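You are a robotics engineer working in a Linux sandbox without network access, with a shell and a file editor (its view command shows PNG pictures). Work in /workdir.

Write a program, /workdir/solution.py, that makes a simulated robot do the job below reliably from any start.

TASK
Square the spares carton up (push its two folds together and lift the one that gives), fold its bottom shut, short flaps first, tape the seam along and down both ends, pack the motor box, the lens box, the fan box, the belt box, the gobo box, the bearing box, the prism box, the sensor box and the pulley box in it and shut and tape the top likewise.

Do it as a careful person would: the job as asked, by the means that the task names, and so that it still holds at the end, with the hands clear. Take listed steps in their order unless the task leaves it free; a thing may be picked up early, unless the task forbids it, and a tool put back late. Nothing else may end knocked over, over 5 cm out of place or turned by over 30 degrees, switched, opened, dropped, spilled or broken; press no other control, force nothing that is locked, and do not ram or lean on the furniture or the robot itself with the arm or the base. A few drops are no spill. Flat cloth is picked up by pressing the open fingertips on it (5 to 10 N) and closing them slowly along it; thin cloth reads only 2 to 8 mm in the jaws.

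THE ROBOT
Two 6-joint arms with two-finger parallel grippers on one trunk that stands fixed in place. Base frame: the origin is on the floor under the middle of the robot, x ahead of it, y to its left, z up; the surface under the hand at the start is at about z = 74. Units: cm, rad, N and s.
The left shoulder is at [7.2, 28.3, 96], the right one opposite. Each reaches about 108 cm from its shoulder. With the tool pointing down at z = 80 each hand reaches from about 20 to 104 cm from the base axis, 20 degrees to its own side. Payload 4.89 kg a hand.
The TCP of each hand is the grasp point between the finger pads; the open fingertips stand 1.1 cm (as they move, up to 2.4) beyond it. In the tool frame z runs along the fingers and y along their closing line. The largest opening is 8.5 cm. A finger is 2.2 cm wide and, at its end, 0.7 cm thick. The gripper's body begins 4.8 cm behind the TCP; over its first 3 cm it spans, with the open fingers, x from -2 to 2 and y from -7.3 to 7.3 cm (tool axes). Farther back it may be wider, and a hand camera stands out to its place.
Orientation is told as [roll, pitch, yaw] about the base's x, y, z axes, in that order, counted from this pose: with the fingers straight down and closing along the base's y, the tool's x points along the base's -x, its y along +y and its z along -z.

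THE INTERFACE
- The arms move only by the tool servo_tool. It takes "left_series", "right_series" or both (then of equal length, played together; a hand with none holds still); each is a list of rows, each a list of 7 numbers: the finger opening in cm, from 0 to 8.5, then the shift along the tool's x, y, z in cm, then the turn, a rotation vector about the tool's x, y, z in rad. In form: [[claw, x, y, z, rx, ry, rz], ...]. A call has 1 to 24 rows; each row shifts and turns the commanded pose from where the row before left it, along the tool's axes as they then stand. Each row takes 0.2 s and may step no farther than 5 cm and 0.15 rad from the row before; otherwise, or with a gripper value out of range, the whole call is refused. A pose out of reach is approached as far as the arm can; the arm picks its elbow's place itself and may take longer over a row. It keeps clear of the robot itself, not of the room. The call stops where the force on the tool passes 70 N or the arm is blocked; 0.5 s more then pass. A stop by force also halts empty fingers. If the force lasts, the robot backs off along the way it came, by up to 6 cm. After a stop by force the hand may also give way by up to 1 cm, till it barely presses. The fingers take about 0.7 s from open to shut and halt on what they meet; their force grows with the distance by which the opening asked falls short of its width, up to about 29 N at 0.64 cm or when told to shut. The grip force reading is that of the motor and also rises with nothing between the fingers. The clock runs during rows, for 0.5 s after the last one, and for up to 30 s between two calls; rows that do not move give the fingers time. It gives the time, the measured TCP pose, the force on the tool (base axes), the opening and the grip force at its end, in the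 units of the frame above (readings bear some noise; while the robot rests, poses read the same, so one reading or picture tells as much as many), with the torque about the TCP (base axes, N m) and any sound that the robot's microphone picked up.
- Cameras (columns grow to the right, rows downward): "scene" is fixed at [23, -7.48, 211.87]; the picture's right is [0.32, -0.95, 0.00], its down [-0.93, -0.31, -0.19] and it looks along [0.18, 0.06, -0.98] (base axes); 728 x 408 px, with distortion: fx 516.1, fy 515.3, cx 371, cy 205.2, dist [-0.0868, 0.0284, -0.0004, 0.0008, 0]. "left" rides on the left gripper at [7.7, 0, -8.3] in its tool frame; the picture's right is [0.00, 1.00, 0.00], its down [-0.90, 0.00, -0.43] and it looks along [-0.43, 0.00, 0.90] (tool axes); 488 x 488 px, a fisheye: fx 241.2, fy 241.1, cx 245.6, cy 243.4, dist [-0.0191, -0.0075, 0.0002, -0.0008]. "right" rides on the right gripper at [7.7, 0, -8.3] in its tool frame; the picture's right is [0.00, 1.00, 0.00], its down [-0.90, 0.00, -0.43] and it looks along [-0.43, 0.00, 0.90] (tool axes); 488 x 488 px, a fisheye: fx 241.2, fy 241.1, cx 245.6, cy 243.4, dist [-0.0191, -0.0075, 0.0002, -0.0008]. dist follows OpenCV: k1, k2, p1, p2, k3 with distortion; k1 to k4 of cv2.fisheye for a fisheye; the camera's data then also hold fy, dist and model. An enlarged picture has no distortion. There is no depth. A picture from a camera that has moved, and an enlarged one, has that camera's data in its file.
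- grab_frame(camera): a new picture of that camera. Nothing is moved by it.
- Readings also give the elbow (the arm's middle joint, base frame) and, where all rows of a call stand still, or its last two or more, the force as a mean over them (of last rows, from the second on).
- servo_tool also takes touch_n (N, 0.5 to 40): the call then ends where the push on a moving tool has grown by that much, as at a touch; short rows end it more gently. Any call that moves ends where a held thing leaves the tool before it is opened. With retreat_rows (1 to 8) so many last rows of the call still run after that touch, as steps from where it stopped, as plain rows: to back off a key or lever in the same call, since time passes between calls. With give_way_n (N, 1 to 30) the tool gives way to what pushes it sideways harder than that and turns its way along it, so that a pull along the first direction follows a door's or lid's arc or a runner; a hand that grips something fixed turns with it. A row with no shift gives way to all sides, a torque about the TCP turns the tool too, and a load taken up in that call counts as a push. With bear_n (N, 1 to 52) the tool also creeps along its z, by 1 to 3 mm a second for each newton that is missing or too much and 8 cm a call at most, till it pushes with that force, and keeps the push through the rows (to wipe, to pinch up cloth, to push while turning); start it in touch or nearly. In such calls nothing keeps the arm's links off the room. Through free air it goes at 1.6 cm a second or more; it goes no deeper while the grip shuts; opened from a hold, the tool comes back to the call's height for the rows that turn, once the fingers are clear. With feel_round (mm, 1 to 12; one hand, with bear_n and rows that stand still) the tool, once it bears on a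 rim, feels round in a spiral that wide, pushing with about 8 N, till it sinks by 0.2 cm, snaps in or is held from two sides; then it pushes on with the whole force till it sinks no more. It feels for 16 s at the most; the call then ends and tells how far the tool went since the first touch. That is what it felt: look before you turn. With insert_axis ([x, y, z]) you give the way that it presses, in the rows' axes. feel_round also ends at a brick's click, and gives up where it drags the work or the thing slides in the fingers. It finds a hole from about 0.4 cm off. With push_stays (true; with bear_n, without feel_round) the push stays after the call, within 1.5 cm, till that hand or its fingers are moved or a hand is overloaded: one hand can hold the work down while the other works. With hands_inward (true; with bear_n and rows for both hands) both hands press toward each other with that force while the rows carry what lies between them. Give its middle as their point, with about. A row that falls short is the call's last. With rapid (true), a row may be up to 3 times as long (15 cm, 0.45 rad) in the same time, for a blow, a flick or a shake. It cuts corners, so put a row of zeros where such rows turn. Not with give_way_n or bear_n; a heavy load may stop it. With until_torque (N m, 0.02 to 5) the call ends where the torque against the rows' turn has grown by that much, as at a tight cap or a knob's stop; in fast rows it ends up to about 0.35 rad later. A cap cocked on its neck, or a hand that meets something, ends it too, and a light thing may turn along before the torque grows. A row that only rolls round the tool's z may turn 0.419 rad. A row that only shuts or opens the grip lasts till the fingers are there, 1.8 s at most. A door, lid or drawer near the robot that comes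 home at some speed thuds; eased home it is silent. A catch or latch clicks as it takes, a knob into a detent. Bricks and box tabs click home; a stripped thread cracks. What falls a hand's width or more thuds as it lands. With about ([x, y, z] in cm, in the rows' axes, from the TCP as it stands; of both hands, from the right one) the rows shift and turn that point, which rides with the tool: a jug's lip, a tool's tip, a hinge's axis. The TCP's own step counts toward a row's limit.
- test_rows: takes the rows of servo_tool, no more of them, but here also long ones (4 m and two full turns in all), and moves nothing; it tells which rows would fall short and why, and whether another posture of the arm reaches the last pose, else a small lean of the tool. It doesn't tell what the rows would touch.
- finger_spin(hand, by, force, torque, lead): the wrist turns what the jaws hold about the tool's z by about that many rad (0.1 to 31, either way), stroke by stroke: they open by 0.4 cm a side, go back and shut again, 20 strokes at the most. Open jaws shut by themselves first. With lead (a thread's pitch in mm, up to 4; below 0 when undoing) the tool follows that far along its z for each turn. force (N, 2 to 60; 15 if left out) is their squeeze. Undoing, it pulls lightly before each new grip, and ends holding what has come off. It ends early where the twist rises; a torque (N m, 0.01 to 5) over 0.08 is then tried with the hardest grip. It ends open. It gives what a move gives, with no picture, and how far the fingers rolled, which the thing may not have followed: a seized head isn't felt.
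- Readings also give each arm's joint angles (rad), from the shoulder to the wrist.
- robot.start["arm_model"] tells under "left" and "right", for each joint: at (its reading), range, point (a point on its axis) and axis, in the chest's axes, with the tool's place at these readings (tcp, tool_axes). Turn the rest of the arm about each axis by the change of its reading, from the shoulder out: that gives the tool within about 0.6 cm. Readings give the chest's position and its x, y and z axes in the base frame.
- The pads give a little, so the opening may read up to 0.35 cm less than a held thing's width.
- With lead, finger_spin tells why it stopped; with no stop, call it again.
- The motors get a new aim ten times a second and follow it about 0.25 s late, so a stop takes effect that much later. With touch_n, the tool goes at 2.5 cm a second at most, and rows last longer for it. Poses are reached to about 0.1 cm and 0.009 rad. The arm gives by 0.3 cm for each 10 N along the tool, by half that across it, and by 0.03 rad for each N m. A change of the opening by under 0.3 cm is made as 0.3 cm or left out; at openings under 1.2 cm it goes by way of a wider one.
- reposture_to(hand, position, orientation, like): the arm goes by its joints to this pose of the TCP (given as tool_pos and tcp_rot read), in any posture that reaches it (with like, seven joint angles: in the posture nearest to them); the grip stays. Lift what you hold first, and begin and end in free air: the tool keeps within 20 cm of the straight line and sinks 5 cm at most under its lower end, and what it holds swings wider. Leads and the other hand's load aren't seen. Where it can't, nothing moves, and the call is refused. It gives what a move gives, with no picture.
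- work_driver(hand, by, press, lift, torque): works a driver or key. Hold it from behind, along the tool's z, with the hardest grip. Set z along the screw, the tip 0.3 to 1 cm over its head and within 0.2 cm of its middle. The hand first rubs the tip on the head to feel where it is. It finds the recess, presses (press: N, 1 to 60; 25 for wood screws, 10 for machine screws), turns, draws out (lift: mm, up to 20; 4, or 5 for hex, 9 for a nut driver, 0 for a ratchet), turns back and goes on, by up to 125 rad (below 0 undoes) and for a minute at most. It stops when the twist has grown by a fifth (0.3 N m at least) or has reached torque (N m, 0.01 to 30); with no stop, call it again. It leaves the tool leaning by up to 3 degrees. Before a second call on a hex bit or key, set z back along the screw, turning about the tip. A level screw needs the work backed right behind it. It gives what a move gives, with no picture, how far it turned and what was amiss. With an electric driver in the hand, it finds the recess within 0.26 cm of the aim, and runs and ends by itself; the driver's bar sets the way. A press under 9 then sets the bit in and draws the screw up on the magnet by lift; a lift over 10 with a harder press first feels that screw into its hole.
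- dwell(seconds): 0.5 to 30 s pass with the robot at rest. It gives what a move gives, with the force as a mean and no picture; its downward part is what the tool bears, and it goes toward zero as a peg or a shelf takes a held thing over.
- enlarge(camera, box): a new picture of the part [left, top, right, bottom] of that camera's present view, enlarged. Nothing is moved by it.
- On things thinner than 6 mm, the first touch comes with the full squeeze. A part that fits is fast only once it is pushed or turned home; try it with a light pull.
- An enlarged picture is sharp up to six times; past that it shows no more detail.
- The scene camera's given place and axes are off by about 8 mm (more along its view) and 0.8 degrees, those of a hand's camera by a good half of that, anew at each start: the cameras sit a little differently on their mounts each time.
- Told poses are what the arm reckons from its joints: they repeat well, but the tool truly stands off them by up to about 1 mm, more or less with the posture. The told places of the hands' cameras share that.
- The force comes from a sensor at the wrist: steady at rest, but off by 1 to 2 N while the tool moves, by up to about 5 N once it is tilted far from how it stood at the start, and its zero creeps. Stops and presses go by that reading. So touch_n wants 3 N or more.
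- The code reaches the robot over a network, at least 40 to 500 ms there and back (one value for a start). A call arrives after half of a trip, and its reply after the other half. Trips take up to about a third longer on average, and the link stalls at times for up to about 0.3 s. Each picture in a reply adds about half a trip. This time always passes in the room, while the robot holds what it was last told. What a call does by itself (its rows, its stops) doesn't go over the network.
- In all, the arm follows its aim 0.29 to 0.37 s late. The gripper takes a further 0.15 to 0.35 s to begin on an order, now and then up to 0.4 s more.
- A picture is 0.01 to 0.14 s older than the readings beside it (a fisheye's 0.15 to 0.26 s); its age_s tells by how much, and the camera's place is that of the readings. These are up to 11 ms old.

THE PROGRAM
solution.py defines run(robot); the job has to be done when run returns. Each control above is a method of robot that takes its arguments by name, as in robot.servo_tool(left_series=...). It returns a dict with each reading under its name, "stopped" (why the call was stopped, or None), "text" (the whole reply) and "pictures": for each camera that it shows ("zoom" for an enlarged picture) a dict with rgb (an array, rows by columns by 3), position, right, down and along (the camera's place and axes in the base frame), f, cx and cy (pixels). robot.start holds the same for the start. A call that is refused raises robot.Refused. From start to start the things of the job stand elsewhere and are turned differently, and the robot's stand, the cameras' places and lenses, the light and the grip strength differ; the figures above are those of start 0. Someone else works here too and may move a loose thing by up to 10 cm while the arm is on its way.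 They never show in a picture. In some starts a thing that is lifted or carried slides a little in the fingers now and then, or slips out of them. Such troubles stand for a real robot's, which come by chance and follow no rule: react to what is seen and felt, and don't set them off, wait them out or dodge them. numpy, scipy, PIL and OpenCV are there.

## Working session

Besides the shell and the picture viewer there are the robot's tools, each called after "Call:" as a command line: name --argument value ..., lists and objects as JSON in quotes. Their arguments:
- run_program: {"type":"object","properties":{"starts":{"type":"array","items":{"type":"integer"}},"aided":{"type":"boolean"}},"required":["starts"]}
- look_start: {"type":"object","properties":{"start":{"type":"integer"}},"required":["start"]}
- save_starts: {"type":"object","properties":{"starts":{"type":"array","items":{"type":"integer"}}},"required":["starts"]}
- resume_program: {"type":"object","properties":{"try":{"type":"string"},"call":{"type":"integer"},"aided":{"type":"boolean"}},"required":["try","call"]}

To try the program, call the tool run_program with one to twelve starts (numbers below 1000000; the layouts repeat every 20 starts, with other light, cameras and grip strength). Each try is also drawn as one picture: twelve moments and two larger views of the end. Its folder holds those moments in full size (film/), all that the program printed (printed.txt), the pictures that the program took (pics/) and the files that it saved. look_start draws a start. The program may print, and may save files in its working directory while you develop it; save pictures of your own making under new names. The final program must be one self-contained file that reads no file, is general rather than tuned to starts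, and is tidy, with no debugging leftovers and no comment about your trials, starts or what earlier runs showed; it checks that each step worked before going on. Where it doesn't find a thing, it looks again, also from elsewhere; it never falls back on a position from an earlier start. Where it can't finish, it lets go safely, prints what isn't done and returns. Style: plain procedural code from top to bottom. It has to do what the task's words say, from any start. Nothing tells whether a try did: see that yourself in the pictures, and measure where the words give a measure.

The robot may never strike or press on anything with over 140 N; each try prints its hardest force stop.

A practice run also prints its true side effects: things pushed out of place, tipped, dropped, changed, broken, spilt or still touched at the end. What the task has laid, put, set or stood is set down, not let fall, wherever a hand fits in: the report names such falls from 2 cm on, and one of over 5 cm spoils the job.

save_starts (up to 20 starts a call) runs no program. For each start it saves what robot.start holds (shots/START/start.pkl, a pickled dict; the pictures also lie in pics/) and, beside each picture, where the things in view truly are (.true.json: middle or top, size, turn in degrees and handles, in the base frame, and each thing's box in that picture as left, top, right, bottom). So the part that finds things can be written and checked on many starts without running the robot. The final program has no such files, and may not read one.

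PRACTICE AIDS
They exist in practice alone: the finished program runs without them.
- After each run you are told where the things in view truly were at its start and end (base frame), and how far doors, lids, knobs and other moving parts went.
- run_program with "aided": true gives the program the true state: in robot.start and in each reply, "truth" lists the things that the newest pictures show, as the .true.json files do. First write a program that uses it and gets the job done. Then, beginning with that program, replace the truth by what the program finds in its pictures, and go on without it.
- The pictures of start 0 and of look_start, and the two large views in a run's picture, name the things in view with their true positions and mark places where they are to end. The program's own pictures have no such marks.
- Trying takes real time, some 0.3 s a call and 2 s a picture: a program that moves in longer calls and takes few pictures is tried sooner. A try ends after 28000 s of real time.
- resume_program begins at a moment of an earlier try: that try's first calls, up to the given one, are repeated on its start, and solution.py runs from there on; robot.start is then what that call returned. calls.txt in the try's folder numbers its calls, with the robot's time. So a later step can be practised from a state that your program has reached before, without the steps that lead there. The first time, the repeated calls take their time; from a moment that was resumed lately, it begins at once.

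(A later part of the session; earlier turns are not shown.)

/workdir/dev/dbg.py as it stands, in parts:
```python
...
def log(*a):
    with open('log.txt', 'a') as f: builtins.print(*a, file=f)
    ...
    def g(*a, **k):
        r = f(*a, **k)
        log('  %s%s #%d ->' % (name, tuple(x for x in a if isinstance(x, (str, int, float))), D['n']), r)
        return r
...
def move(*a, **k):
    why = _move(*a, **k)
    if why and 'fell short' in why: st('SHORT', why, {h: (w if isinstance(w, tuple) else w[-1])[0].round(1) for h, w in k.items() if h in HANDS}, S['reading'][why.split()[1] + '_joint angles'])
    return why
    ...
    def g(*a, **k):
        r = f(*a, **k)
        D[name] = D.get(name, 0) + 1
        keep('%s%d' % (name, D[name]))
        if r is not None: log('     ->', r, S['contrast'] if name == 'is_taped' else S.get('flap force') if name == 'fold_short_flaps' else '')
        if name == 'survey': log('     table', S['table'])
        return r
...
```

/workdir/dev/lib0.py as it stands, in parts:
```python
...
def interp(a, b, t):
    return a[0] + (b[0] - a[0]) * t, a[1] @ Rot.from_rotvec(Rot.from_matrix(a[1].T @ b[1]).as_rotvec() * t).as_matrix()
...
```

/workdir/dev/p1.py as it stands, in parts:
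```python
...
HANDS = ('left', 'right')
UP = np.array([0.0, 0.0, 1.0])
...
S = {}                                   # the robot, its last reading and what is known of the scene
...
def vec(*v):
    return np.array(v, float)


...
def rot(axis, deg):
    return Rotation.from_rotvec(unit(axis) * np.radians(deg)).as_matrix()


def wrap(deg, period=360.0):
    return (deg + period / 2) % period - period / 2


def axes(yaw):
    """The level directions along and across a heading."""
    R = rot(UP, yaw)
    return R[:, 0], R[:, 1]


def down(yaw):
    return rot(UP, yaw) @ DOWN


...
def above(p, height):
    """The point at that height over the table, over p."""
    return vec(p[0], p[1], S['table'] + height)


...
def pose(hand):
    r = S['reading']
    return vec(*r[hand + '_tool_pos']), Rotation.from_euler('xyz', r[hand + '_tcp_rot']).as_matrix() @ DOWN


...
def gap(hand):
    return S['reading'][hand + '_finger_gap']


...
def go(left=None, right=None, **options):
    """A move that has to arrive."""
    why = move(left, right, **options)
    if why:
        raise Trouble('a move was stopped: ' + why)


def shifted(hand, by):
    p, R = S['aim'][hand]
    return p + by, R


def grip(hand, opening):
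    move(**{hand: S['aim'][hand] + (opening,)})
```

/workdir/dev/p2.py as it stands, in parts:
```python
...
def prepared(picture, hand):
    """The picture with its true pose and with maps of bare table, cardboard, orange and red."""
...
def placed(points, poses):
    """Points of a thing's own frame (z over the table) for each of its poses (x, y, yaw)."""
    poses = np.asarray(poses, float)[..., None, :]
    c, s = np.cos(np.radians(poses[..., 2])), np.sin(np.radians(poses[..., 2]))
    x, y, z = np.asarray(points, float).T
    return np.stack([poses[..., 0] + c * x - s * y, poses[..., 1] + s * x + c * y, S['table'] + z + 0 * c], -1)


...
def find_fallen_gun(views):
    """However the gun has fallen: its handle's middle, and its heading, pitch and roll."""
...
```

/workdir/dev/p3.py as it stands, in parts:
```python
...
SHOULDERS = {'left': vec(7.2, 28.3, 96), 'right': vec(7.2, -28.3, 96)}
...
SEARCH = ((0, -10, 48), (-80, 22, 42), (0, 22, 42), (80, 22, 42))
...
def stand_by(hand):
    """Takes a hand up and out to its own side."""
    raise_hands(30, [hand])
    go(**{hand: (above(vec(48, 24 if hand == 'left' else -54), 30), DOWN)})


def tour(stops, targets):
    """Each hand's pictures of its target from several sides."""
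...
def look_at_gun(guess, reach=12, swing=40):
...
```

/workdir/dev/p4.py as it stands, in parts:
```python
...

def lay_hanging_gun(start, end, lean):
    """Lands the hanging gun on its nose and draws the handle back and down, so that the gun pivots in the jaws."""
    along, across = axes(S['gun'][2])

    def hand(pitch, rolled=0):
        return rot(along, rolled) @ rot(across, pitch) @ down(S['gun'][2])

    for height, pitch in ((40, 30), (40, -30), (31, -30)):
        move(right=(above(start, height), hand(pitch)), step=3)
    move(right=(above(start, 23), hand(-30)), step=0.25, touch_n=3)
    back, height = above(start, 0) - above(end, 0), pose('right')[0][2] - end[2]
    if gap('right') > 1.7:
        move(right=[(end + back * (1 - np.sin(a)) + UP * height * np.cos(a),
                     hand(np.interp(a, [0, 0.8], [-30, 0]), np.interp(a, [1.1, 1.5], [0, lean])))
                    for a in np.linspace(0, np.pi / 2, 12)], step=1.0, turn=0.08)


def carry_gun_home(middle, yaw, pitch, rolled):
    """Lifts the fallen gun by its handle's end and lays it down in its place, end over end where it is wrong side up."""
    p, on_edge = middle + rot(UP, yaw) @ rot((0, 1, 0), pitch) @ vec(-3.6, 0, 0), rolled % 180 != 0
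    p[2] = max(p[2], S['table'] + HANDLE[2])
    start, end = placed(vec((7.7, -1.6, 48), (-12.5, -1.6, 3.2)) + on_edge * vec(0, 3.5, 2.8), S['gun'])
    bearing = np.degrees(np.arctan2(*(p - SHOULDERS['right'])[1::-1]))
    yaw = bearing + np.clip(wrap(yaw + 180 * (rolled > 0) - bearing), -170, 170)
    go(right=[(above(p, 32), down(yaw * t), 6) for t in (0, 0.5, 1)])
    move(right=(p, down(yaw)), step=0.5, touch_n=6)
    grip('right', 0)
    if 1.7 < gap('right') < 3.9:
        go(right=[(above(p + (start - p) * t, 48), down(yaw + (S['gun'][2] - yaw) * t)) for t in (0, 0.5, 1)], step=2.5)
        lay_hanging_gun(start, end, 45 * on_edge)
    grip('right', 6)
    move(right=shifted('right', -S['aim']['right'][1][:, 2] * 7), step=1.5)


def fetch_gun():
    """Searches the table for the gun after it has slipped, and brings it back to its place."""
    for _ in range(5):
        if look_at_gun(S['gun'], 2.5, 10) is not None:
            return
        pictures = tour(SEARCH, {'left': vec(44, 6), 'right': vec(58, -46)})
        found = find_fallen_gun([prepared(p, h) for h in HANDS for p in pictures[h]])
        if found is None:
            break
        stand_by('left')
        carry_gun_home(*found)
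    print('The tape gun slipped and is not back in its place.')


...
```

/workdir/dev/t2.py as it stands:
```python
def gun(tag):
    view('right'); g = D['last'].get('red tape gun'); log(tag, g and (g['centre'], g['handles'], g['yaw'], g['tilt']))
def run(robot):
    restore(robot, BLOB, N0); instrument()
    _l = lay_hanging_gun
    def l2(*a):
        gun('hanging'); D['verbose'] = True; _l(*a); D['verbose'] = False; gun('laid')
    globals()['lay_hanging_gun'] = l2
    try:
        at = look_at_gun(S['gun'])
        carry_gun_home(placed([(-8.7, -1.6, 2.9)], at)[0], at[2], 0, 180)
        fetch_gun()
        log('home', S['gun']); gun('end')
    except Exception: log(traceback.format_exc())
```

Call:
resume_program --try "081_start122" --call 381 --aided true

```text
start 122: the program ran to its end; ended at 840 s after 73 calls; force stops 0; side effects: sp gun is still touched; picture: runs/082_start122/film.png
truly, at the start (base frame, cm): spares carton middle [52.3, -21.5, 74.2], turned -83.0 degrees; motor box middle [70.0, 3.0, 75.8], turned 0.0 degrees; spares carton inside top [48.1, -22.0, 81.8], turned -83.0 degrees; lens box middle [78.8, 9.7, 75.6], turned 93.0 degrees; fan box middle [46.1, 18.0, 75.2], turned -71.0 degrees; belt box middle [55.7, 12.4, 75.1], turned 49.0 degrees; gobo box middle [62.3, 25.5, 75.0], turned 76.0 degrees; bearing box middle [80.1, -0.8, 75.4], turned -131.0 degrees; prism box middle [54.9, 22.0, 75.5], turned 81.0 degrees; sensor box middle [41.7, -2.6, 75.0], turned -108.0 degrees; pulley box middle [51.1, 0.7, 75.3], turned -124.0 degrees; spares carton back top flap middle [62.7, -35.4, 75.1], turned to 0.0 degrees (shut 90.0, open 0.0); spares carton back wall middle [54.1, -36.4, 75.1], turned to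 178.0 degrees (shut 90.0, open 0.0); spares carton front top flap middle [60.9, -20.5, 74.2], turned to 0.0 degrees (shut 90.0, open 0.0); spares carton left top flap middle [60.1, -17.0, 74.8], turned to 0.0 degrees (shut 90.0, open 0.0); spares carton left wall middle [51.9, -18.0, 74.8], turned to 2.0 degrees (shut 90.0, open 0.0)
truly, at the end (base frame, cm): spares carton middle [44.2, -19.4, 86.4], turned -55.0 degrees; motor box middle [68.7, 30.9, 75.8], turned 35.0 degrees; spares carton inside top [50.6, -15.1, 90.6], turned -55.0 degrees; lens box middle [68.7, 14.6, 75.6], turned 125.0 degrees; fan box middle [46.1, 18.0, 75.2], turned -71.0 degrees; belt box middle [59.6, 14.8, 75.1], turned 35.0 degrees; gobo box middle [62.3, 25.5, 75.0], turned 76.0 degrees; bearing box middle [55.4, 30.1, 75.4], turned -146.0 degrees; prism box middle [54.9, 22.0, 75.5], turned 81.0 degrees; sensor box middle [39.1, 23.2, 75.0], turned -55.0 degrees; pulley box middle [38.8, 14.5, 75.3], turned -55.0 degrees; red tape gun middle [74.0, -72.8, 100.5], turned 135.0 degrees; spares carton left wall middle [44.4, -6.1, 86.4], turned to 87.4 degrees (shut 90.0, open 0.0); spares carton left bottom flap middle [46.4, -9.4, 90.8], turned to 90.0 degrees (shut 90.0, open 0.0); spares carton left top flap middle [44.4, -6.1, 78.2], turned to 0.0 degrees (shut 90.0, open 0.0); spares carton back bottom flap middle [54.1, -13.4, 91.2], turned to 90.3 degrees (shut 90.0, open 0.0)
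truly, parts that move: spares carton back top flap turns from 90 (shut) to 0 (open) degrees: 0 at the start, 0 to 0 on the way, 0 at the end; spares carton back wall turns from 90 (shut) to 0 (open) degrees: 178 at the start, 92.6 to 178 on the way, 92.6 at the end; spares carton front top flap turns from 90 (shut) to 0 (open) degrees: 0 at the start, 0 to 0 on the way, 0 at the end; spares carton left top flap turns from 90 (shut) to 0 (open) degrees: 0 at the start, 0 to 0 on the way, 0 at the end; spares carton left wall turns from 90 (shut) to 0 (open) degrees: 2 at the start, 2 to 87.4 on the way, 87.4 at the end; spares carton back bottom flap turns from 90 (shut) to 0 (open) degrees: 90.3 at the start, 90.3 to 90.3 on the way, 90.3 at the end; spares carton left bottom flap turns from 90 (shut) to 0 (open) degrees: 90 at the start, 90 to 90 on the way, 90 at the end; spares carton right bottom flap turns from 90 (shut) to 0 (open) degrees: 90 at the start, 90 to 90 on the way, 90 at the end
```

```bash
cd /workdir/runs; cut -c1-200 082_start122/log.txt | sed 's/L \[[^]]*\] \[[^]]*\] [0-9.]* //' | head -60
```

```text
  look_at_gun() #388 -> [ 53.57 -56.8    1.04]
hanging ([63.7, -57.7, 108.8], [[61.6, -56.8, 118.0]], 27.0, 100)
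#399 servo t739 R [ 63.8 -55.8 115.2] [-0.2  0.  -0.6] 0.0 stopped in row 4 (right hand): the held thing left the tool; thud
#400 servo t740 R [ 63.8 -55.9 114.1] [-0.4  0.3 -0.4] 0.0  
#401 servo t743 R [ 63.8 -56.  114. ] [-1.6 -0.5  0.8] 0.0  
#402 servo t744 R [ 63.8 -56.  105. ] [-1.5 -0.6  1.7] 0.0  
#403 servo t750 R [ 63.9 -55.9  99. ] [-1.8 -0.5  1.6] 0.0  
#404 servo t752 R [ 64.  -55.9  97. ] [-1.4 -1.   1.7] 0.0  
laid ([70.6, -70.4, 78.9], [[77.4, -76.8, 77.2]], 136.0, 90)
== carry_gun_home1 at #408 t758 mine [ 50.9  -14.99 -56.31] true [44.2, -19.4, 86.4] -55.0 90 in [50.6, -15.1, 90.6] -55.0 bbf=90 lbf=90 lw=87 rbf=90 rw=87
  look_at_gun(2.5, 10) #427 -> None
  find_fallen_gun() #444 -> (array([ 77.19, -76.32,  78.39]), np.float64(136.6703874404944), np.float64(-17.547954249461057), np.float64(-90.0))
#454 SHORT t840 R [ 80.  -78.7 112.3] [-0.8  0.3 -4.1] 3.4   the right hand fell short {} [-0.623, 1.045, 0.0, 0.019, 1.086, 1.573, -2.983]
TROUBLE #454 a move was stopped: the right hand fell short go:185 < carry_gun_home:1270 < fetch_gun:1286 < run:1671 < <module>:74
Traceback (most recent call last):
  File "solution.py", line 1671, in run
    fetch_gun()
    ~~~~~~~~~^^
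  File "solution.py", line 1633, in g
    r = f(*a, **k)
  File "solution.py", line 1286, in fetch_gun
    carry_gun_home(*found)
    ~~~~~~~~~~~~~~^^^^^^^^
  File "solution.py", line 1633, in g
    r = f(*a, **k)
  File "solution.py", line 1270, in carry_gun_home
    go(right=[(above(p + (start - p) * t, 48), down(yaw + (S['gun'][2] - yaw) * t)) for t in (0, 0.5, 1)], step=2.5)
    ~~^^^^^^^^^^^^^^^^^^^^^^^^^^^^^^^^^^^^^^^^^^^^^^^^^^^^^^^^^^^^^^^^^^^^^^^^^^^^^^^^^^^^^^^^^^^^^^^^^^^^^^^^^^^^^^
  File "solution.py", line 185, in go
    raise Trouble('a move was stopped: ' + why)
<run_path>.Trouble: a move was stopped: the right hand fell short
```

```bash
cd /workdir/dev && python3 - <<'EOF'
s=open('p4.py').read()
old=s[s.index("def carry_gun_home("):s.index("def fetch_gun(")]
new='''def carry_gun_home(middle, yaw, pitch, rolled):
    """Lifts the fallen gun by its handle's end and lays it down in its place, end over end where it is wrong side up."""
    p, on_edge = middle + rot(UP, yaw) @ rot((0, 1, 0), pitch) @ vec(-2.4, 0, 0) + UP * 1.6, rolled % 180 != 0
    start, end = placed(vec((7.7, -1.6, 0), (-11.3, -1.6, 4.8)) + on_edge * vec(0, 3.5, 2.8), S['gun'])
    bearing = np.degrees(np.arctan2(*(p - SHOULDERS['right'])[1::-1]))
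    yaw = bearing + np.clip(wrap(yaw + 180 * (rolled > 0) - bearing), -170, 170)
    height = 48 if p[1] > S['carton'][1] - 15 else 36
    go(right=[(above(p, 32), down(yaw * t), 6) for t in (0, 0.5, 1)])
    move(right=(p, down(yaw)), step=0.5, touch_n=6)
    grip('right', 0)
    if 1.7 < gap('right') < 3.9:
        for t in (0, 0.5, 1):
            move(right=(above(p + (start - p) * t, height), down(yaw + (S['gun'][2] - yaw) * t)), step=2, turn=0.1)
        lay_hanging_gun(start, end, 45 * on_edge)
    grip('right', 6)
    move(right=shifted('right', -S['aim']['right'][1][:, 2] * 7), step=1.5)


'''
s=s.replace(old,new)
s=s.replace("((40, 30), (40, -30), (31, -30))","((36, 30), (36, -30), (31, -30))")
open('p4.py','w').write(s)
s=open('t2.py').read()
s=s.replace("log(tag, g and (g['centre'], g['handles'], g['yaw'], g['tilt']))","p = pose('right')[0]; Q = rot(UP, S['gun'][2]); log(tag, g and ((vec(*g['centre']) - p) @ Q, (vec(*g['handles'][0]) - p) @ Q, g['centre'], g['yaw'], g['tilt']))")
s=s.replace("    globals()['lay_hanging_gun'] = l2","""    globals()['lay_hanging_gun'] = l2
    _m = move
    def m2(*a, **k):
        if k.get('touch_n') == 3: gun('swung')
        return _m(*a, **k)
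    globals()['move'] = m2""")
open('t2.py','w').write(s)
EOF
./mk.sh p1.py p2.py p3.py p4.py p5.py dbg.py st.py t2.py
```

```text
(no output)
```

Call:
resume_program --try "081_start122" --call 381 --aided true

```text
start 122: the program ran to its end; ended at 894 s after 101 calls; force stops 1, the hardest at 82 N; side effects: none; picture: runs/083_start122/film.png
truly, at the start (base frame, cm): spares carton middle [52.3, -21.5, 74.2], turned -83.0 degrees; motor box middle [70.0, 3.0, 75.8], turned 0.0 degrees; spares carton inside top [48.1, -22.0, 81.8], turned -83.0 degrees; lens box middle [78.8, 9.7, 75.6], turned 93.0 degrees; fan box middle [46.1, 18.0, 75.2], turned -71.0 degrees; belt box middle [55.7, 12.4, 75.1], turned 49.0 degrees; gobo box middle [62.3, 25.5, 75.0], turned 76.0 degrees; bearing box middle [80.1, -0.8, 75.4], turned -131.0 degrees; prism box middle [54.9, 22.0, 75.5], turned 81.0 degrees; sensor box middle [41.7, -2.6, 75.0], turned -108.0 degrees; pulley box middle [51.1, 0.7, 75.3], turned -124.0 degrees; spares carton back top flap middle [62.7, -35.4, 75.1], turned to 0.0 degrees (shut 90.0, open 0.0); spares carton back wall middle [54.1, -36.4, 75.1], turned to 178.0 degrees (shut 90.0, open 0.0); spares carton front top flap middle [60.9, -20.5, 74.2], turned to 0.0 degrees (shut 90.0, open 0.0); spares carton left top flap middle [60.1, -17.0, 74.8], turned to 0.0 degrees (shut 90.0, open 0.0); spares carton left wall middle [51.9, -18.0, 74.8], turned to 2.0 degrees (shut 90.0, open 0.0)
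truly, at the end (base frame, cm): spares carton middle [44.2, -19.4, 86.4], turned -55.0 degrees; motor box middle [68.7, 30.9, 75.8], turned 35.0 degrees; spares carton inside top [50.6, -15.1, 90.6], turned -55.0 degrees; lens box middle [68.7, 14.6, 75.6], turned 125.0 degrees; fan box middle [46.1, 18.0, 75.2], turned -71.0 degrees; belt box middle [59.6, 14.8, 75.1], turned 35.0 degrees; gobo box middle [62.3, 25.5, 75.0], turned 76.0 degrees; bearing box middle [55.4, 30.1, 75.4], turned -146.0 degrees; prism box middle [54.9, 22.0, 75.5], turned 81.0 degrees; sensor box middle [39.1, 23.2, 75.0], turned -55.0 degrees; pulley box middle [38.8, 14.5, 75.3], turned -55.0 degrees; red tape gun middle [55.0, -56.5, 76.9], turned 13.0 degrees; spares carton left wall middle [44.4, -6.1, 86.4], turned to 87.4 degrees (shut 90.0, open 0.0); spares carton right wall middle [57.1, -24.6, 86.4], turned to 87.4 degrees (shut 90.0, open 0.0); spares carton left bottom flap middle [46.4, -9.4, 90.8], turned to 90.0 degrees (shut 90.0, open 0.0); spares carton right bottom flap middle [55.0, -21.3, 90.8], turned to 90.0 degrees (shut 90.0, open 0.0)
truly, parts that move: spares carton back top flap turns from 90 (shut) to 0 (open) degrees: 0 at the start, 0 to 0 on the way, 0 at the end; spares carton back wall turns from 90 (shut) to 0 (open) degrees: 178 at the start, 92.6 to 178 on the way, 92.6 at the end; spares carton front top flap turns from 90 (shut) to 0 (open) degrees: 0 at the start, 0 to 0 on the way, 0 at the end; spares carton left top flap turns from 90 (shut) to 0 (open) degrees: 0 at the start, 0 to 0 on the way, 0 at the end; spares carton left wall turns from 90 (shut) to 0 (open) degrees: 2 at the start, 2 to 87.4 on the way, 87.4 at the end; spares carton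 left bottom flap turns from 90 (shut) to 0 (open) degrees: 90 at the start, 90 to 90 on the way, 90 at the end; spares carton back bottom flap turns from 90 (shut) to 0 (open) degrees: 90.3 at the start, 90.3 to 90.3 on the way, 90.3 at the end; spares carton right wall turns from 90 (shut) to 0 (open) degrees: 87.4 at the start, 87.4 to 87.4 on the way, 87.4 at the end
```

```bash
cd /workdir/runs; cut -c1-200 083_start122/log.txt | sed 's/L \[[^]]*\] \[[^]]*\] [0-9.]* //' | grep -v "dwell\|^==" | head -50
```

```text
  look_at_gun() #388 -> [ 53.57 -56.75   1.23]
hanging (array([-9.11, -1.75, -8.35]), array([-1.57, -0.02, -2.75]), [56.0, -60.6, 101.7], -160.0, 37)
#400 servo t741 R [ 64.  -55.8 110.1] [ 0.   0.2 -5.2] 2.21  
#401 servo t744 R [ 64.  -55.9 110. ] [-1.5 -0.1 -3.2] 2.21  
#402 servo t745 R [ 64.  -55.8 105. ] [-1.7 -0.8 -2.8] 2.21  
swung (array([  1.86,  -1.64, -12.82]), array([ 0.77,  0.03, -3.52]), [66.3, -56.7, 92.2], 25.0, 96)
#405 servo t750 R [ 64.  -55.8 102.2] [-2.  -0.7 -1.2] 2.21 stopped in row 14 (right hand): the force on the tool change 
#406 servo t756 R [ 48.9 -61.8  92.6] [  6.2 -11.5  23.1] 6.19  
#407 servo t758 R [ 47.9 -62.8  91. ] [-1.   2.  14.1] 7.32 stopped in row 7 (right hand): the force on the tool passed its limit at 82 N (the readings are fro
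laid (array([ 2.36,  6.18, -8.25]), array([ 1.4 ,  0.89, -0.45]), [48.0, -56.2, 82.8], 102.0, 95)
  look_at_gun(2.5, 10) #431 -> None
  find_fallen_gun() #448 -> (array([ 51.69, -74.79,  76.98]), np.float64(102.24556688781634), np.float64(-23.5438636612834), np.float64(-90.0))
hanging (array([  3.25,   0.07, -12.71]), array([ 1.85,  0.04, -3.31]), [65.6, -51.5, 97.0], 20.0, 90)
#462 servo t854 R [ 62.6 -52.7 109.7] [ 0.3  0.4 -4.9] 3.4  
#463 servo t857 R [ 62.6 -52.7 109.7] [-1.8 -0.7 -3. ] 3.4  
#464 servo t858 R [ 62.6 -52.6 104.7] [-1.6 -0.7 -3.1] 3.4  
swung (array([  4.78,   0.01, -11.97]), array([ 2.88,  0.06, -2.67]), [67.1, -51.0, 92.7], 20.0, 90)
#467 servo t866 R [ 62.8 -52.6  98.7] [-2.4 -0.6 -2.6] 3.4  
#468 servo t868 R [ 62.8 -52.6  98.3] [-2.1 -0.5 -3.4] 3.4 stopped in row 4 (right hand): the force on the tool changed 
#469 servo t873 R [ 46.6 -58.5  89.6] [-4.6 -3.   6.4] 3.4  
#470 servo t877 R [ 44.6 -59.2  81.9] [-5.5 -3.3  8.1] 3.4  
laid (array([11.32,  2.1 , -1.84]), array([ 2.01,  0.8 , -0.74]), [54.5, -53.4, 80.0], 20.0, 44)
  look_at_gun(2.5, 10) #481 -> [ 55.04 -56.45  13.51]
home [ 55.97 -57.07  19.95]
end (array([ -4.4 ,   0.89, -25.81]), array([-13.88,   0.28, -25.81]), [55.0, -56.5, 76.9], 13.0, 0)
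```

```bash
cd /workdir/dev && python3 - <<'EOF'
s=open('p4.py').read()
old=s[s.index("def lay_hanging_gun("):s.index("def fetch_gun(")]
new='''def lay_hanging_gun(start, end, lean):
    """Lands the hanging gun on its nose, draws the handle back and down and at last leans it over."""
    along, across = axes(S['gun'][2])

    def hand(a):
        return rot(along, np.interp(a, [0.9, 1.5], [0, lean])) @ rot(across, np.interp(a, [0, 0.8], [-20, 0])) @ down(S['gun'][2])

    move(right=(above(start, 32), hand(0)), step=2)
    move(right=(above(start, 24), hand(0)), step=0.25, touch_n=3)
    back, height = above(start, 0) - above(end, 0), pose('right')[0][2] - end[2]
    if gap('right') > 1.7:
        move(right=[(end + back * (1 - np.sin(a)) + UP * height * np.cos(a), hand(a)) for a in np.linspace(0, np.pi / 2, 12)],
             step=1.0, turn=0.08, touch_n=25)


def carry_gun_home(middle, yaw, pitch, rolled):
    """Lifts the fallen gun by its handle's end and lays it down in its place, rolled toward its right side."""
    p = middle + rot(UP, yaw) @ rot((0, 1, 0), pitch) @ vec(-2.4, 0, 0) + UP * 1.6
    lean, aside, height = {0: (0, -1.6, 4.8), 90: (-45, -1.6, 6.5), 180: (80, 3, 8.8), -90: (45, 1.9, 7.6)}[rolled]
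    start, end = placed([(7.7, aside, 48 if p[1] > S['carton'][1] - 15 else 36), (-11.3, aside, height)], S['gun'])
    bearing = np.degrees(np.arctan2(*(p - SHOULDERS['right'])[1::-1]))
    yaw = bearing + np.clip(wrap(yaw - bearing), -170, 170)
    go(right=[(above(p, 32), down(yaw * t), 6) for t in (0, 0.5, 1)])
    move(right=(p, down(yaw)), step=0.5, touch_n=6)
    grip('right', 0)
    if 1.7 < gap('right') < 3.9:
        for t in (0, 0.5, 1):
            move(right=(start + (1 - t) * (p - start) * (1, 1, 0), down(yaw + (S['gun'][2] - yaw) * t)), step=2, turn=0.1)
        lay_hanging_gun(start, end, lean)
    grip('right', 5.5)
    move(right=shifted('right', -S['aim']['right'][1][:, 2] * 7), step=1.5)


'''
s=s.replace(old,new)
open('p4.py','w').write(s)
s=open('t2.py').read()
s=s.replace("""        carry_gun_home(placed([(-8.7, -1.6, 2.9)], at)[0], at[2], 0, 180)
""","""        carry_gun_home(placed([(-8.7, -1.6, 2.9)], at)[0], at[2], 0, 180)
        pictures = tour(SEARCH, {'left': vec(44, 6), 'right': vec(58, -46)})
        found = find_fallen_gun([prepared(p, h) for h in HANDS for p in pictures[h]])
        stand_by('left')
        carry_gun_home(*found[:3], -90)
""")
open('t2.py','w').write(s)
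EOF
./mk.sh p1.py p2.py p3.py p4.py p5.py dbg.py st.py t2.py
```

```text
(no output)
```

Call:
resume_program --try "081_start122" --call 381 --aided true

```text
start 122: the program ran to its end; ended at 858 s after 76 calls; force stops 0; side effects: none; picture: runs/084_start122/film.png
truly, at the start (base frame, cm): spares carton middle [52.3, -21.5, 74.2], turned -83.0 degrees; motor box middle [70.0, 3.0, 75.8], turned 0.0 degrees; spares carton inside top [48.1, -22.0, 81.8], turned -83.0 degrees; lens box middle [78.8, 9.7, 75.6], turned 93.0 degrees; fan box middle [46.1, 18.0, 75.2], turned -71.0 degrees; belt box middle [55.7, 12.4, 75.1], turned 49.0 degrees; gobo box middle [62.3, 25.5, 75.0], turned 76.0 degrees; bearing box middle [80.1, -0.8, 75.4], turned -131.0 degrees; prism box middle [54.9, 22.0, 75.5], turned 81.0 degrees; sensor box middle [41.7, -2.6, 75.0], turned -108.0 degrees; pulley box middle [51.1, 0.7, 75.3], turned -124.0 degrees; spares carton back top flap middle [62.7, -35.4, 75.1], turned to 0.0 degrees (shut 90.0, open 0.0); spares carton back wall middle [54.1, -36.4, 75.1], turned to 178.0 degrees (shut 90.0, open 0.0); spares carton front top flap middle [60.9, -20.5, 74.2], turned to 0.0 degrees (shut 90.0, open 0.0); spares carton left top flap middle [60.1, -17.0, 74.8], turned to 0.0 degrees (shut 90.0, open 0.0); spares carton left wall middle [51.9, -18.0, 74.8], turned to 2.0 degrees (shut 90.0, open 0.0)
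truly, at the end (base frame, cm): spares carton middle [44.2, -19.4, 86.4], turned -55.0 degrees; motor box middle [68.7, 30.9, 75.8], turned 35.0 degrees; spares carton inside top [50.6, -15.1, 90.6], turned -55.0 degrees; lens box middle [68.7, 14.6, 75.6], turned 125.0 degrees; fan box middle [46.1, 18.0, 75.2], turned -71.0 degrees; belt box middle [59.6, 14.8, 75.1], turned 35.0 degrees; gobo box middle [62.3, 25.5, 75.0], turned 76.0 degrees; bearing box middle [55.4, 30.1, 75.4], turned -146.0 degrees; prism box middle [54.9, 22.0, 75.5], turned 81.0 degrees; sensor box middle [39.1, 23.2, 75.0], turned -55.0 degrees; pulley box middle [38.8, 14.5, 75.3], turned -55.0 degrees; red tape gun middle [52.1, -49.6, 76.9], turned 32.0 degrees; spares carton left wall middle [44.4, -6.1, 86.4], turned to 87.4 degrees (shut 90.0, open 0.0); spares carton right wall middle [57.1, -24.6, 86.4], turned to 87.4 degrees (shut 90.0, open 0.0); spares carton left bottom flap middle [46.4, -9.4, 90.8], turned to 90.0 degrees (shut 90.0, open 0.0); spares carton right bottom flap middle [55.0, -21.3, 90.8], turned to 90.0 degrees (shut 90.0, open 0.0)
truly, parts that move: spares carton back top flap turns from 90 (shut) to 0 (open) degrees: 0 at the start, 0 to 0 on the way, 0 at the end; spares carton back wall turns from 90 (shut) to 0 (open) degrees: 178 at the start, 92.6 to 178 on the way, 92.6 at the end; spares carton front top flap turns from 90 (shut) to 0 (open) degrees: 0 at the start, 0 to 0.1 on the way, 0.1 at the end; spares carton left top flap turns from 90 (shut) to 0 (open) degrees: 0 at the start, 0 to 0 on the way, 0 at the end; spares carton left wall turns from 90 (shut) to 0 (open) degrees: 2 at the start, 2 to 87.4 on the way, 87.4 at the end; spares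 carton left bottom flap turns from 90 (shut) to 0 (open) degrees: 90 at the start, 90 to 90 on the way, 90 at the end; spares carton back bottom flap turns from 90 (shut) to 0 (open) degrees: 90.3 at the start, 90.3 to 90.3 on the way, 90.3 at the end; spares carton right wall turns from 90 (shut) to 0 (open) degrees: 87.4 at the start, 87.4 to 87.4 on the way, 87.4 at the end
```

```bash
cd /workdir/runs; cut -c1-170 084_start122/log.txt | sed 's/L \[[^]]*\] \[[^]]*\] [0-9.]* //; s/np.float64//g; s/array//g' | grep -v "dwell\|^==\|swung" | head -60
```

```text
  look_at_gun() #388 -> [ 53.62 -56.75   1.23]
hanging (([ 9.09,  1.81, -7.98]), ([ 1.42,  0.02, -2.68]), [70.2, -46.7, 102.1], 20.0, 35)
#399 servo t731 R [ 62.4 -51.5 106.1] [-3.2  0.1 -0.6] 2.28  
#402 servo t739 R [ 62.2 -51.5 100.2] [-1.5 -0.4 -3. ] 2.21  
#403 servo t741 R [ 62.2 -51.5  98.2] [-1.9 -0.3 -2.8] 2.21  
#404 servo t750 R [ 46.7 -57.3  90.7] [ 0.1 -1.5  0.9] 2.21  
#405 servo t754 R [ 44.4 -58.1  82.9] [ 0.6  1.4 -2.4] 2.21  
laid (([9.65, 7.33, 0.51]), ([ 1.52,  2.51, -0.39]), [51.0, -47.9, 83.4], 49.0, 81)
  find_fallen_gun() #426 -> (([ 42.34, -61.59,  77.26]), (54.248077942959824), (4.092576248206216), (0.0))
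hanging (([ 9.04,  1.82, -9.06]), ([ 1.6 ,  0.06, -3.46]), [70.5, -47.9, 101.1], 21.0, 37)
#439 servo t818 R [ 62.7 -52.7 106.2] [-2.  -0.5 -3.3] 2.21  
#442 servo t826 R [ 62.5 -52.6 100.3] [-1.2 -0.2 -3. ] 2.21  
#443 servo t829 R [ 62.5 -52.6  98.3] [-1.9 -0.6 -3. ] 2.21  
#444 servo t838 R [ 46.7 -58.5  89.7] [-0.2 -1.8  1.4] 2.21  
#445 servo t842 R [ 44.6 -59.3  82. ] [-3.8 -1.1  3.6] 2.21  
laid (([11.3 ,  4.28, -1.08]), ([ 2.12,  1.87, -1.68]), [53.8, -51.4, 80.9], 27.0, 45)
  look_at_gun(2.5, 10) #456 -> [ 52.75 -50.39  27.73]
home [ 55.97 -57.07  19.95]
end (([ -4.71,   8.33, -26.06]), ([-13.42,   4.57, -26.06]), [52.1, -49.6, 76.9], 32.0, 0)
```

```bash
cd /workdir/dev && python3 - <<'EOF'
s=open('p4.py').read()
s=s.replace('''        if look_at_gun(S['gun'], 2.5, 10) is not None:
            return
''','''        at = look_at_gun(S['gun'])
        if at is not None and np.linalg.norm((at - S['gun']) / (4.5, 4.5, 30)) < 1:
            return
''')
open('p4.py','w').write(s)
s=open('t2.py').read()
a=s.index("        at = look_at_gun"); b=s.index("        pictures = tour")
s=s[:a]+s[b:]
s=s.replace("carry_gun_home(*found[:3], -90)","carry_gun_home(*found[:3], 90)")
open('t2.py','w').write(s)
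EOF
python3 rs.py 077_start122 lost; ./mk.sh p1.py p2.py p3.py p4.py p5.py dbg.py st.py t2.py
```

```text
/workdir/runs/077_start122 249
```

Call:
resume_program --try "077_start122" --call 249 --aided true

```text
start 122: the program ran to its end; ended at 1084 s after 331 calls; force stops 0; side effects: none; picture: runs/085_start122/film.png
truly, at the start (base frame, cm): spares carton middle [52.3, -21.5, 74.2], turned -83.0 degrees; motor box middle [70.0, 3.0, 75.8], turned 0.0 degrees; spares carton inside top [48.1, -22.0, 81.8], turned -83.0 degrees; lens box middle [78.8, 9.7, 75.6], turned 93.0 degrees; fan box middle [46.1, 18.0, 75.2], turned -71.0 degrees; belt box middle [55.7, 12.4, 75.1], turned 49.0 degrees; gobo box middle [62.3, 25.5, 75.0], turned 76.0 degrees; bearing box middle [80.1, -0.8, 75.4], turned -131.0 degrees; prism box middle [54.9, 22.0, 75.5], turned 81.0 degrees; sensor box middle [41.7, -2.6, 75.0], turned -108.0 degrees; pulley box middle [51.1, 0.7, 75.3], turned -124.0 degrees; spares carton back top flap middle [62.7, -35.4, 75.1], turned to 0.0 degrees (shut 90.0, open 0.0); spares carton back wall middle [54.1, -36.4, 75.1], turned to 178.0 degrees (shut 90.0, open 0.0); spares carton front top flap middle [60.9, -20.5, 74.2], turned to 0.0 degrees (shut 90.0, open 0.0); spares carton left top flap middle [60.1, -17.0, 74.8], turned to 0.0 degrees (shut 90.0, open 0.0); spares carton left wall middle [51.9, -18.0, 74.8], turned to 2.0 degrees (shut 90.0, open 0.0)
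truly, at the end (base frame, cm): spares carton middle [44.2, -19.4, 86.4], turned -56.0 degrees; motor box middle [68.7, 30.9, 75.8], turned 35.0 degrees; spares carton inside top [50.5, -15.1, 90.6], turned -56.0 degrees; lens box middle [68.7, 14.6, 75.6], turned 125.0 degrees; fan box middle [46.1, 18.0, 75.2], turned -71.0 degrees; belt box middle [59.6, 14.8, 75.1], turned 35.0 degrees; gobo box middle [62.3, 25.5, 75.0], turned 76.0 degrees; bearing box middle [55.4, 30.1, 75.4], turned -146.0 degrees; prism box middle [54.9, 22.0, 75.5], turned 81.0 degrees; sensor box middle [39.1, 23.2, 75.0], turned -55.0 degrees; pulley box middle [38.8, 14.5, 75.3], turned -55.0 degrees; red tape gun middle [47.5, -58.4, 78.9], turned 21.0 degrees; spares carton left wall middle [44.4, -6.1, 86.4], turned to 87.7 degrees (shut 90.0, open 0.0); spares carton left bottom flap middle [46.4, -9.3, 90.9], turned to 88.7 degrees (shut 90.0, open 0.0); spares carton right wall middle [57.0, -24.6, 86.4], turned to 87.7 degrees (shut 90.0, open 0.0); spares carton right bottom flap middle [55.0, -21.3, 90.9], turned to 88.7 degrees (shut 90.0, open 0.0)
truly, parts that move: spares carton back top flap turns from 90 (shut) to 0 (open) degrees: 0 at the start, 0 to 0 on the way, 0 at the end; spares carton back wall turns from 90 (shut) to 0 (open) degrees: 178 at the start, 92.3 to 178 on the way, 92.3 at the end; spares carton front top flap turns from 90 (shut) to 0 (open) degrees: 0 at the start, 0 to 0 on the way, 0 at the end; spares carton left top flap turns from 90 (shut) to 0 (open) degrees: 0 at the start, 0 to 0 on the way, 0 at the end; spares carton left wall turns from 90 (shut) to 0 (open) degrees: 2 at the start, 2 to 87.7 on the way, 87.7 at the end; spares carton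 left bottom flap turns from 90 (shut) to 0 (open) degrees: 90 at the start, 88.7 to 90 on the way, 88.7 at the end; spares carton front bottom flap turns from 90 (shut) to 0 (open) degrees: 90.3 at the start, 52.6 to 90.3 on the way, 52.6 at the end; spares carton back bottom flap turns from 90 (shut) to 0 (open) degrees: 90.3 at the start, 52.7 to 90.3 on the way, 52.7 at the end
The tape gun slipped and is not back in its place.
```

```bash
cd /workdir/runs; cut -c1-170 085_start122/log.txt | sed 's/L \[[^]]*\] \[[^]]*\] [0-9.]* //; s/np.float64//g; s/array//g' | grep -v "dwell\|^==\|swung" | grep -v "^#.* $" | head -60
```

```text
  find_fallen_gun() #267 -> (([ 76.84, -59.77,  76.88]), (169.26940953175222), (-23.355032347369722), (-90.0))
hanging (([  3.52,  -0.03, -12.97]), ([ 1.85,  0.04, -3.67]), [67.1, -54.7, 97.0], 20.0, 90)
laid (([  8.08,   0.08, -10.36]), ([ 2.32,  0.04, -2.86]), [57.4, -58.2, 82.6], 21.0, 90)
  look_at_gun() #309 -> None
  find_fallen_gun() #326 -> (([ 41.27, -64.22,  77.  ]), (21.28510594752316), (-24.41544838194417), (-90.0))
hanging (([  3.99,  -0.  , -12.34]), ([ 1.78,  0.06, -3.14]), [66.1, -51.5, 97.9], 20.0, 90)
laid (([  7.93,   0.16, -10.04]), ([ 2.14,  0.03, -2.54]), [55.6, -55.4, 82.6], 20.0, 89)
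  look_at_gun() #367 -> None
  find_fallen_gun() #384 -> (([ 39.71, -61.38,  76.95]), (21.655669929357103), (-24.57587521330355), (-90.0))
hanging (([  5.45,  -0.02, -11.72]), ([ 2.38,  0.03, -2.72]), [67.4, -50.9, 98.5], 20.0, 90)
laid (([ 8.29,  0.2 , -9.65]), ([ 2.59,  0.04, -2.05]), [55.7, -55.5, 82.6], 21.0, 88)
  look_at_gun() #425 -> None
  find_fallen_gun() #442 -> (([ 39.74, -61.91,  77.  ]), (23.594423157239095), (-24.26828380465037), (-90.0))
hanging (([  2.02,   0.01, -12.78]), ([ 1.8 , -0.02, -3.28]), [64.2, -52.1, 97.5], 20.0, 90)
laid (([  8.  ,   0.2 , -10.07]), ([ 2.3 ,  0.04, -2.47]), [55.6, -55.4, 82.6], 20.0, 89)
  look_at_gun() #483 -> None
  find_fallen_gun() #500 -> (([ 52.43, -56.55,  90.26]), (21.100596036314656), (47.59501771453174), (-90.0))
hanging (([  5.89,   0.05, -11.04]), ([ 1.08, -0.01, -2.84]), [67.9, -50.7, 99.2], 21.0, 90)
laid (([  7.01,   0.17, -10.18]), ([ 1.25,  0.13, -2.68]), [54.7, -55.7, 82.7], 20.0, 89)
  look_at_gun() #540 -> None
  find_fallen_gun() #557 -> (([ 51.31, -56.83,  90.34]), (18.427831068183814), (50.640208156074905), (-90.0))
hanging (([  5.99,   0.15, -11.08]), ([ 1.15, -0.  , -2.88]), [68.2, -50.6, 98.8], 21.0, 89)
laid (([ 7.35,  0.19, -9.93]), ([ 1.24,  0.07, -2.63]), [55.1, -55.6, 82.6], 20.0, 89)
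home [ 55.97 -57.07  19.95]
end (([ -0.6 ,   0.36, -20.64]), ([ -9.94,   0.13, -22.34]), [47.5, -58.4, 78.9], 21.0, 90)
```

```bash
cd /workdir/dev && python3 - <<'EOF'
s=open('p4.py').read()
old=s[s.index("    def hand(a):"):s.index("def carry_gun_home(")]
new='''    def hand(up):
        return rot(along, np.interp(up, [0.1, 0.6], [lean, 0])) @ rot(across, np.interp(up, [0.6, 1], [0, -20])) @ down(S['gun'][2])

    move(right=(above(start, 32), hand(1)), step=2)
    move(right=(above(start, 24), hand(1)), step=0.25, touch_n=3)
    span = pose('right')[0] - end
    if gap('right') > 1.7:
        move(right=[(end + span * up ** vec(1.7, 1.7, 1), hand(up)) for up in np.linspace(1, 0, 11)], step=1.0, turn=0.08, touch_n=40)


'''
s=s.replace(old,new)
s=s.replace("[(7.7, aside, 48","[(10.5, aside, 48").replace("(-11.3, aside, height)","(-12.5, aside, height)")
open('p4.py','w').write(s)
EOF
./mk.sh p1.py p2.py p3.py p4.py p5.py dbg.py st.py t2.py
```

```text
(no output)
```

Call:
resume_program --try "077_start122" --call 249 --aided true

```text
start 122: the program ran to its end; ended at 810 s after 168 calls; force stops 0; side effects: none; picture: runs/086_start122/film.png
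truly, at the start (base frame, cm): spares carton middle [52.3, -21.5, 74.2], turned -83.0 degrees; motor box middle [70.0, 3.0, 75.8], turned 0.0 degrees; spares carton inside top [48.1, -22.0, 81.8], turned -83.0 degrees; lens box middle [78.8, 9.7, 75.6], turned 93.0 degrees; fan box middle [46.1, 18.0, 75.2], turned -71.0 degrees; belt box middle [55.7, 12.4, 75.1], turned 49.0 degrees; gobo box middle [62.3, 25.5, 75.0], turned 76.0 degrees; bearing box middle [80.1, -0.8, 75.4], turned -131.0 degrees; prism box middle [54.9, 22.0, 75.5], turned 81.0 degrees; sensor box middle [41.7, -2.6, 75.0], turned -108.0 degrees; pulley box middle [51.1, 0.7, 75.3], turned -124.0 degrees; spares carton back top flap middle [62.7, -35.4, 75.1], turned to 0.0 degrees (shut 90.0, open 0.0); spares carton back wall middle [54.1, -36.4, 75.1], turned to 178.0 degrees (shut 90.0, open 0.0); spares carton front top flap middle [60.9, -20.5, 74.2], turned to 0.0 degrees (shut 90.0, open 0.0); spares carton left top flap middle [60.1, -17.0, 74.8], turned to 0.0 degrees (shut 90.0, open 0.0); spares carton left wall middle [51.9, -18.0, 74.8], turned to 2.0 degrees (shut 90.0, open 0.0)
truly, at the end (base frame, cm): spares carton middle [44.2, -19.4, 86.4], turned -56.0 degrees; motor box middle [68.7, 30.9, 75.8], turned 35.0 degrees; spares carton inside top [50.6, -15.1, 90.6], turned -56.0 degrees; lens box middle [68.7, 14.6, 75.6], turned 125.0 degrees; fan box middle [46.1, 18.0, 75.2], turned -71.0 degrees; belt box middle [59.6, 14.8, 75.1], turned 35.0 degrees; gobo box middle [62.3, 25.5, 75.0], turned 76.0 degrees; bearing box middle [55.4, 30.1, 75.4], turned -146.0 degrees; prism box middle [54.9, 22.0, 75.5], turned 81.0 degrees; sensor box middle [39.1, 23.2, 75.0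], turned -55.0 degrees; pulley box middle [38.8, 14.5, 75.3], turned -55.0 degrees; red tape gun middle [53.7, -56.0, 76.9], turned 15.0 degrees; spares carton left wall middle [44.4, -6.1, 86.4], turned to 87.7 degrees (shut 90.0, open 0.0); spares carton right wall middle [57.0, -24.6, 86.4], turned to 87.7 degrees (shut 90.0, open 0.0); spares carton left bottom flap middle [46.4, -9.3, 90.9], turned to 88.7 degrees (shut 90.0, open 0.0); spares carton right bottom flap middle [55.0, -21.3, 90.9], turned to 88.7 degrees (shut 90.0, open 0.0)
truly, parts that move: spares carton back top flap turns from 90 (shut) to 0 (open) degrees: 0 at the start, 0 to 0 on the way, 0 at the end; spares carton back wall turns from 90 (shut) to 0 (open) degrees: 178 at the start, 92.3 to 178 on the way, 92.3 at the end; spares carton front top flap turns from 90 (shut) to 0 (open) degrees: 0 at the start, 0 to 0 on the way, 0 at the end; spares carton left top flap turns from 90 (shut) to 0 (open) degrees: 0 at the start, 0 to 0 on the way, 0 at the end; spares carton left wall turns from 90 (shut) to 0 (open) degrees: 2 at the start, 2 to 87.7 on the way, 87.7 at the end; spares carton left bottom flap turns from 90 (shut) to 0 (open) degrees: 90 at the start, 88.7 to 90 on the way, 88.7 at the end; spares carton front bottom flap turns from 90 (shut) to 0 (open) degrees: 90.3 at the start, 52.6 to 90.3 on the way, 52.6 at the end; spares carton back bottom flap turns from 90 (shut) to 0 (open) degrees: 90.3 at the start, 52.7 to 90.3 on the way, 52.7 at the end
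```

```bash
cd /workdir/runs; cut -c1-150 086_start122/log.txt | sed 's/L \[[^]]*\] \[[^]]*\] [0-9.]* //; s/np.float64//g; s/array//g' | grep -v "dwell\|^==\|swung" | grep -v "^#.*\(9[6-9]\|10[0-9]\)\.[0-9 ]\] \[" | head -50
```

```text
  find_fallen_gun() #267 -> (([ 76.8 , -59.86,  76.78]), (169.14741581080426), (-23.8920350429081), (-90.0))
hanging (([  6.75,  -0.04, -11.56]), ([ 1.98, -0.  , -3.36]), [72.7, -52.8, 98.7], 20.0, 90)
#286 servo t560 R [ 49.8 -61.1  88.7] [-1.2  2.4  2.3] 3.4  
#287 servo t564 R [ 44.6 -63.2  81.3] [-1.9 -2.9  6.5] 3.4  
laid (([11.58, -1.9 , -1.3 ]), ([ 2.18, -0.83, -0.7 ]), [56.1, -61.0, 80.0], 21.0, 136)
#291 SHORT t570 R [ 44.6 -63.1  81.3] [-1.4 -0.1 -0.9] 5.56   the right hand fell short {'right': ([ 44.
  look_at_gun() #311 -> None
  find_fallen_gun() #328 -> (([ 47.2 , -62.72,  75.3 ]), (34.92400384874584), (-3.4026270337140256), (180.0))
hanging (([  3.36,  -1.58, -12.81]), ([ 2.14,  0.03, -3.51]), [68.6, -51.1, 96.9], 25.0, 98)
#345 servo t674 R [ 48.9 -56.6  91.1] [ 0.4 -0.9  0.1] 2.21  
#346 servo t679 R [ 43.1 -58.9  83.2] [-4.2 -6.7 12.7] 2.21  
laid (([10.33,  6.93, -2.32]), ([ 2.63,  1.85, -0.12]), [50.4, -48.8, 80.8], 55.0, 98)
  look_at_gun() #369 -> None
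  find_fallen_gun() #386 -> (([ 43.63, -58.27,  76.83]), (51.658883148199244), (-22.889898379839657), (-90.0))
hanging (([  6.99,   0.02, -11.44]), ([ 2.08, -0.01, -3.34]), [71.7, -49.4, 98.6], 20.0, 90)
#404 servo t789 R [ 48.8 -57.8  89.1] [ 1.4 -2.2  2.7] 3.4  
#405 servo t794 R [ 43.3 -59.5  82. ] [-4.3  0.1  9.4] 3.4  
laid (([11.67,  2.6 , -1.96]), ([ 2.36,  0.98, -0.86]), [53.4, -53.1, 80.0], 22.0, 43)
  look_at_gun() #416 -> [ 53.82 -55.98  15.07]
home [ 55.97 -57.07  19.95]
end (([ -5.49,   1.79, -25.83]), ([-14.97,   0.87, -25.83]), [53.7, -56.0, 76.9], 15.0, 0)
```

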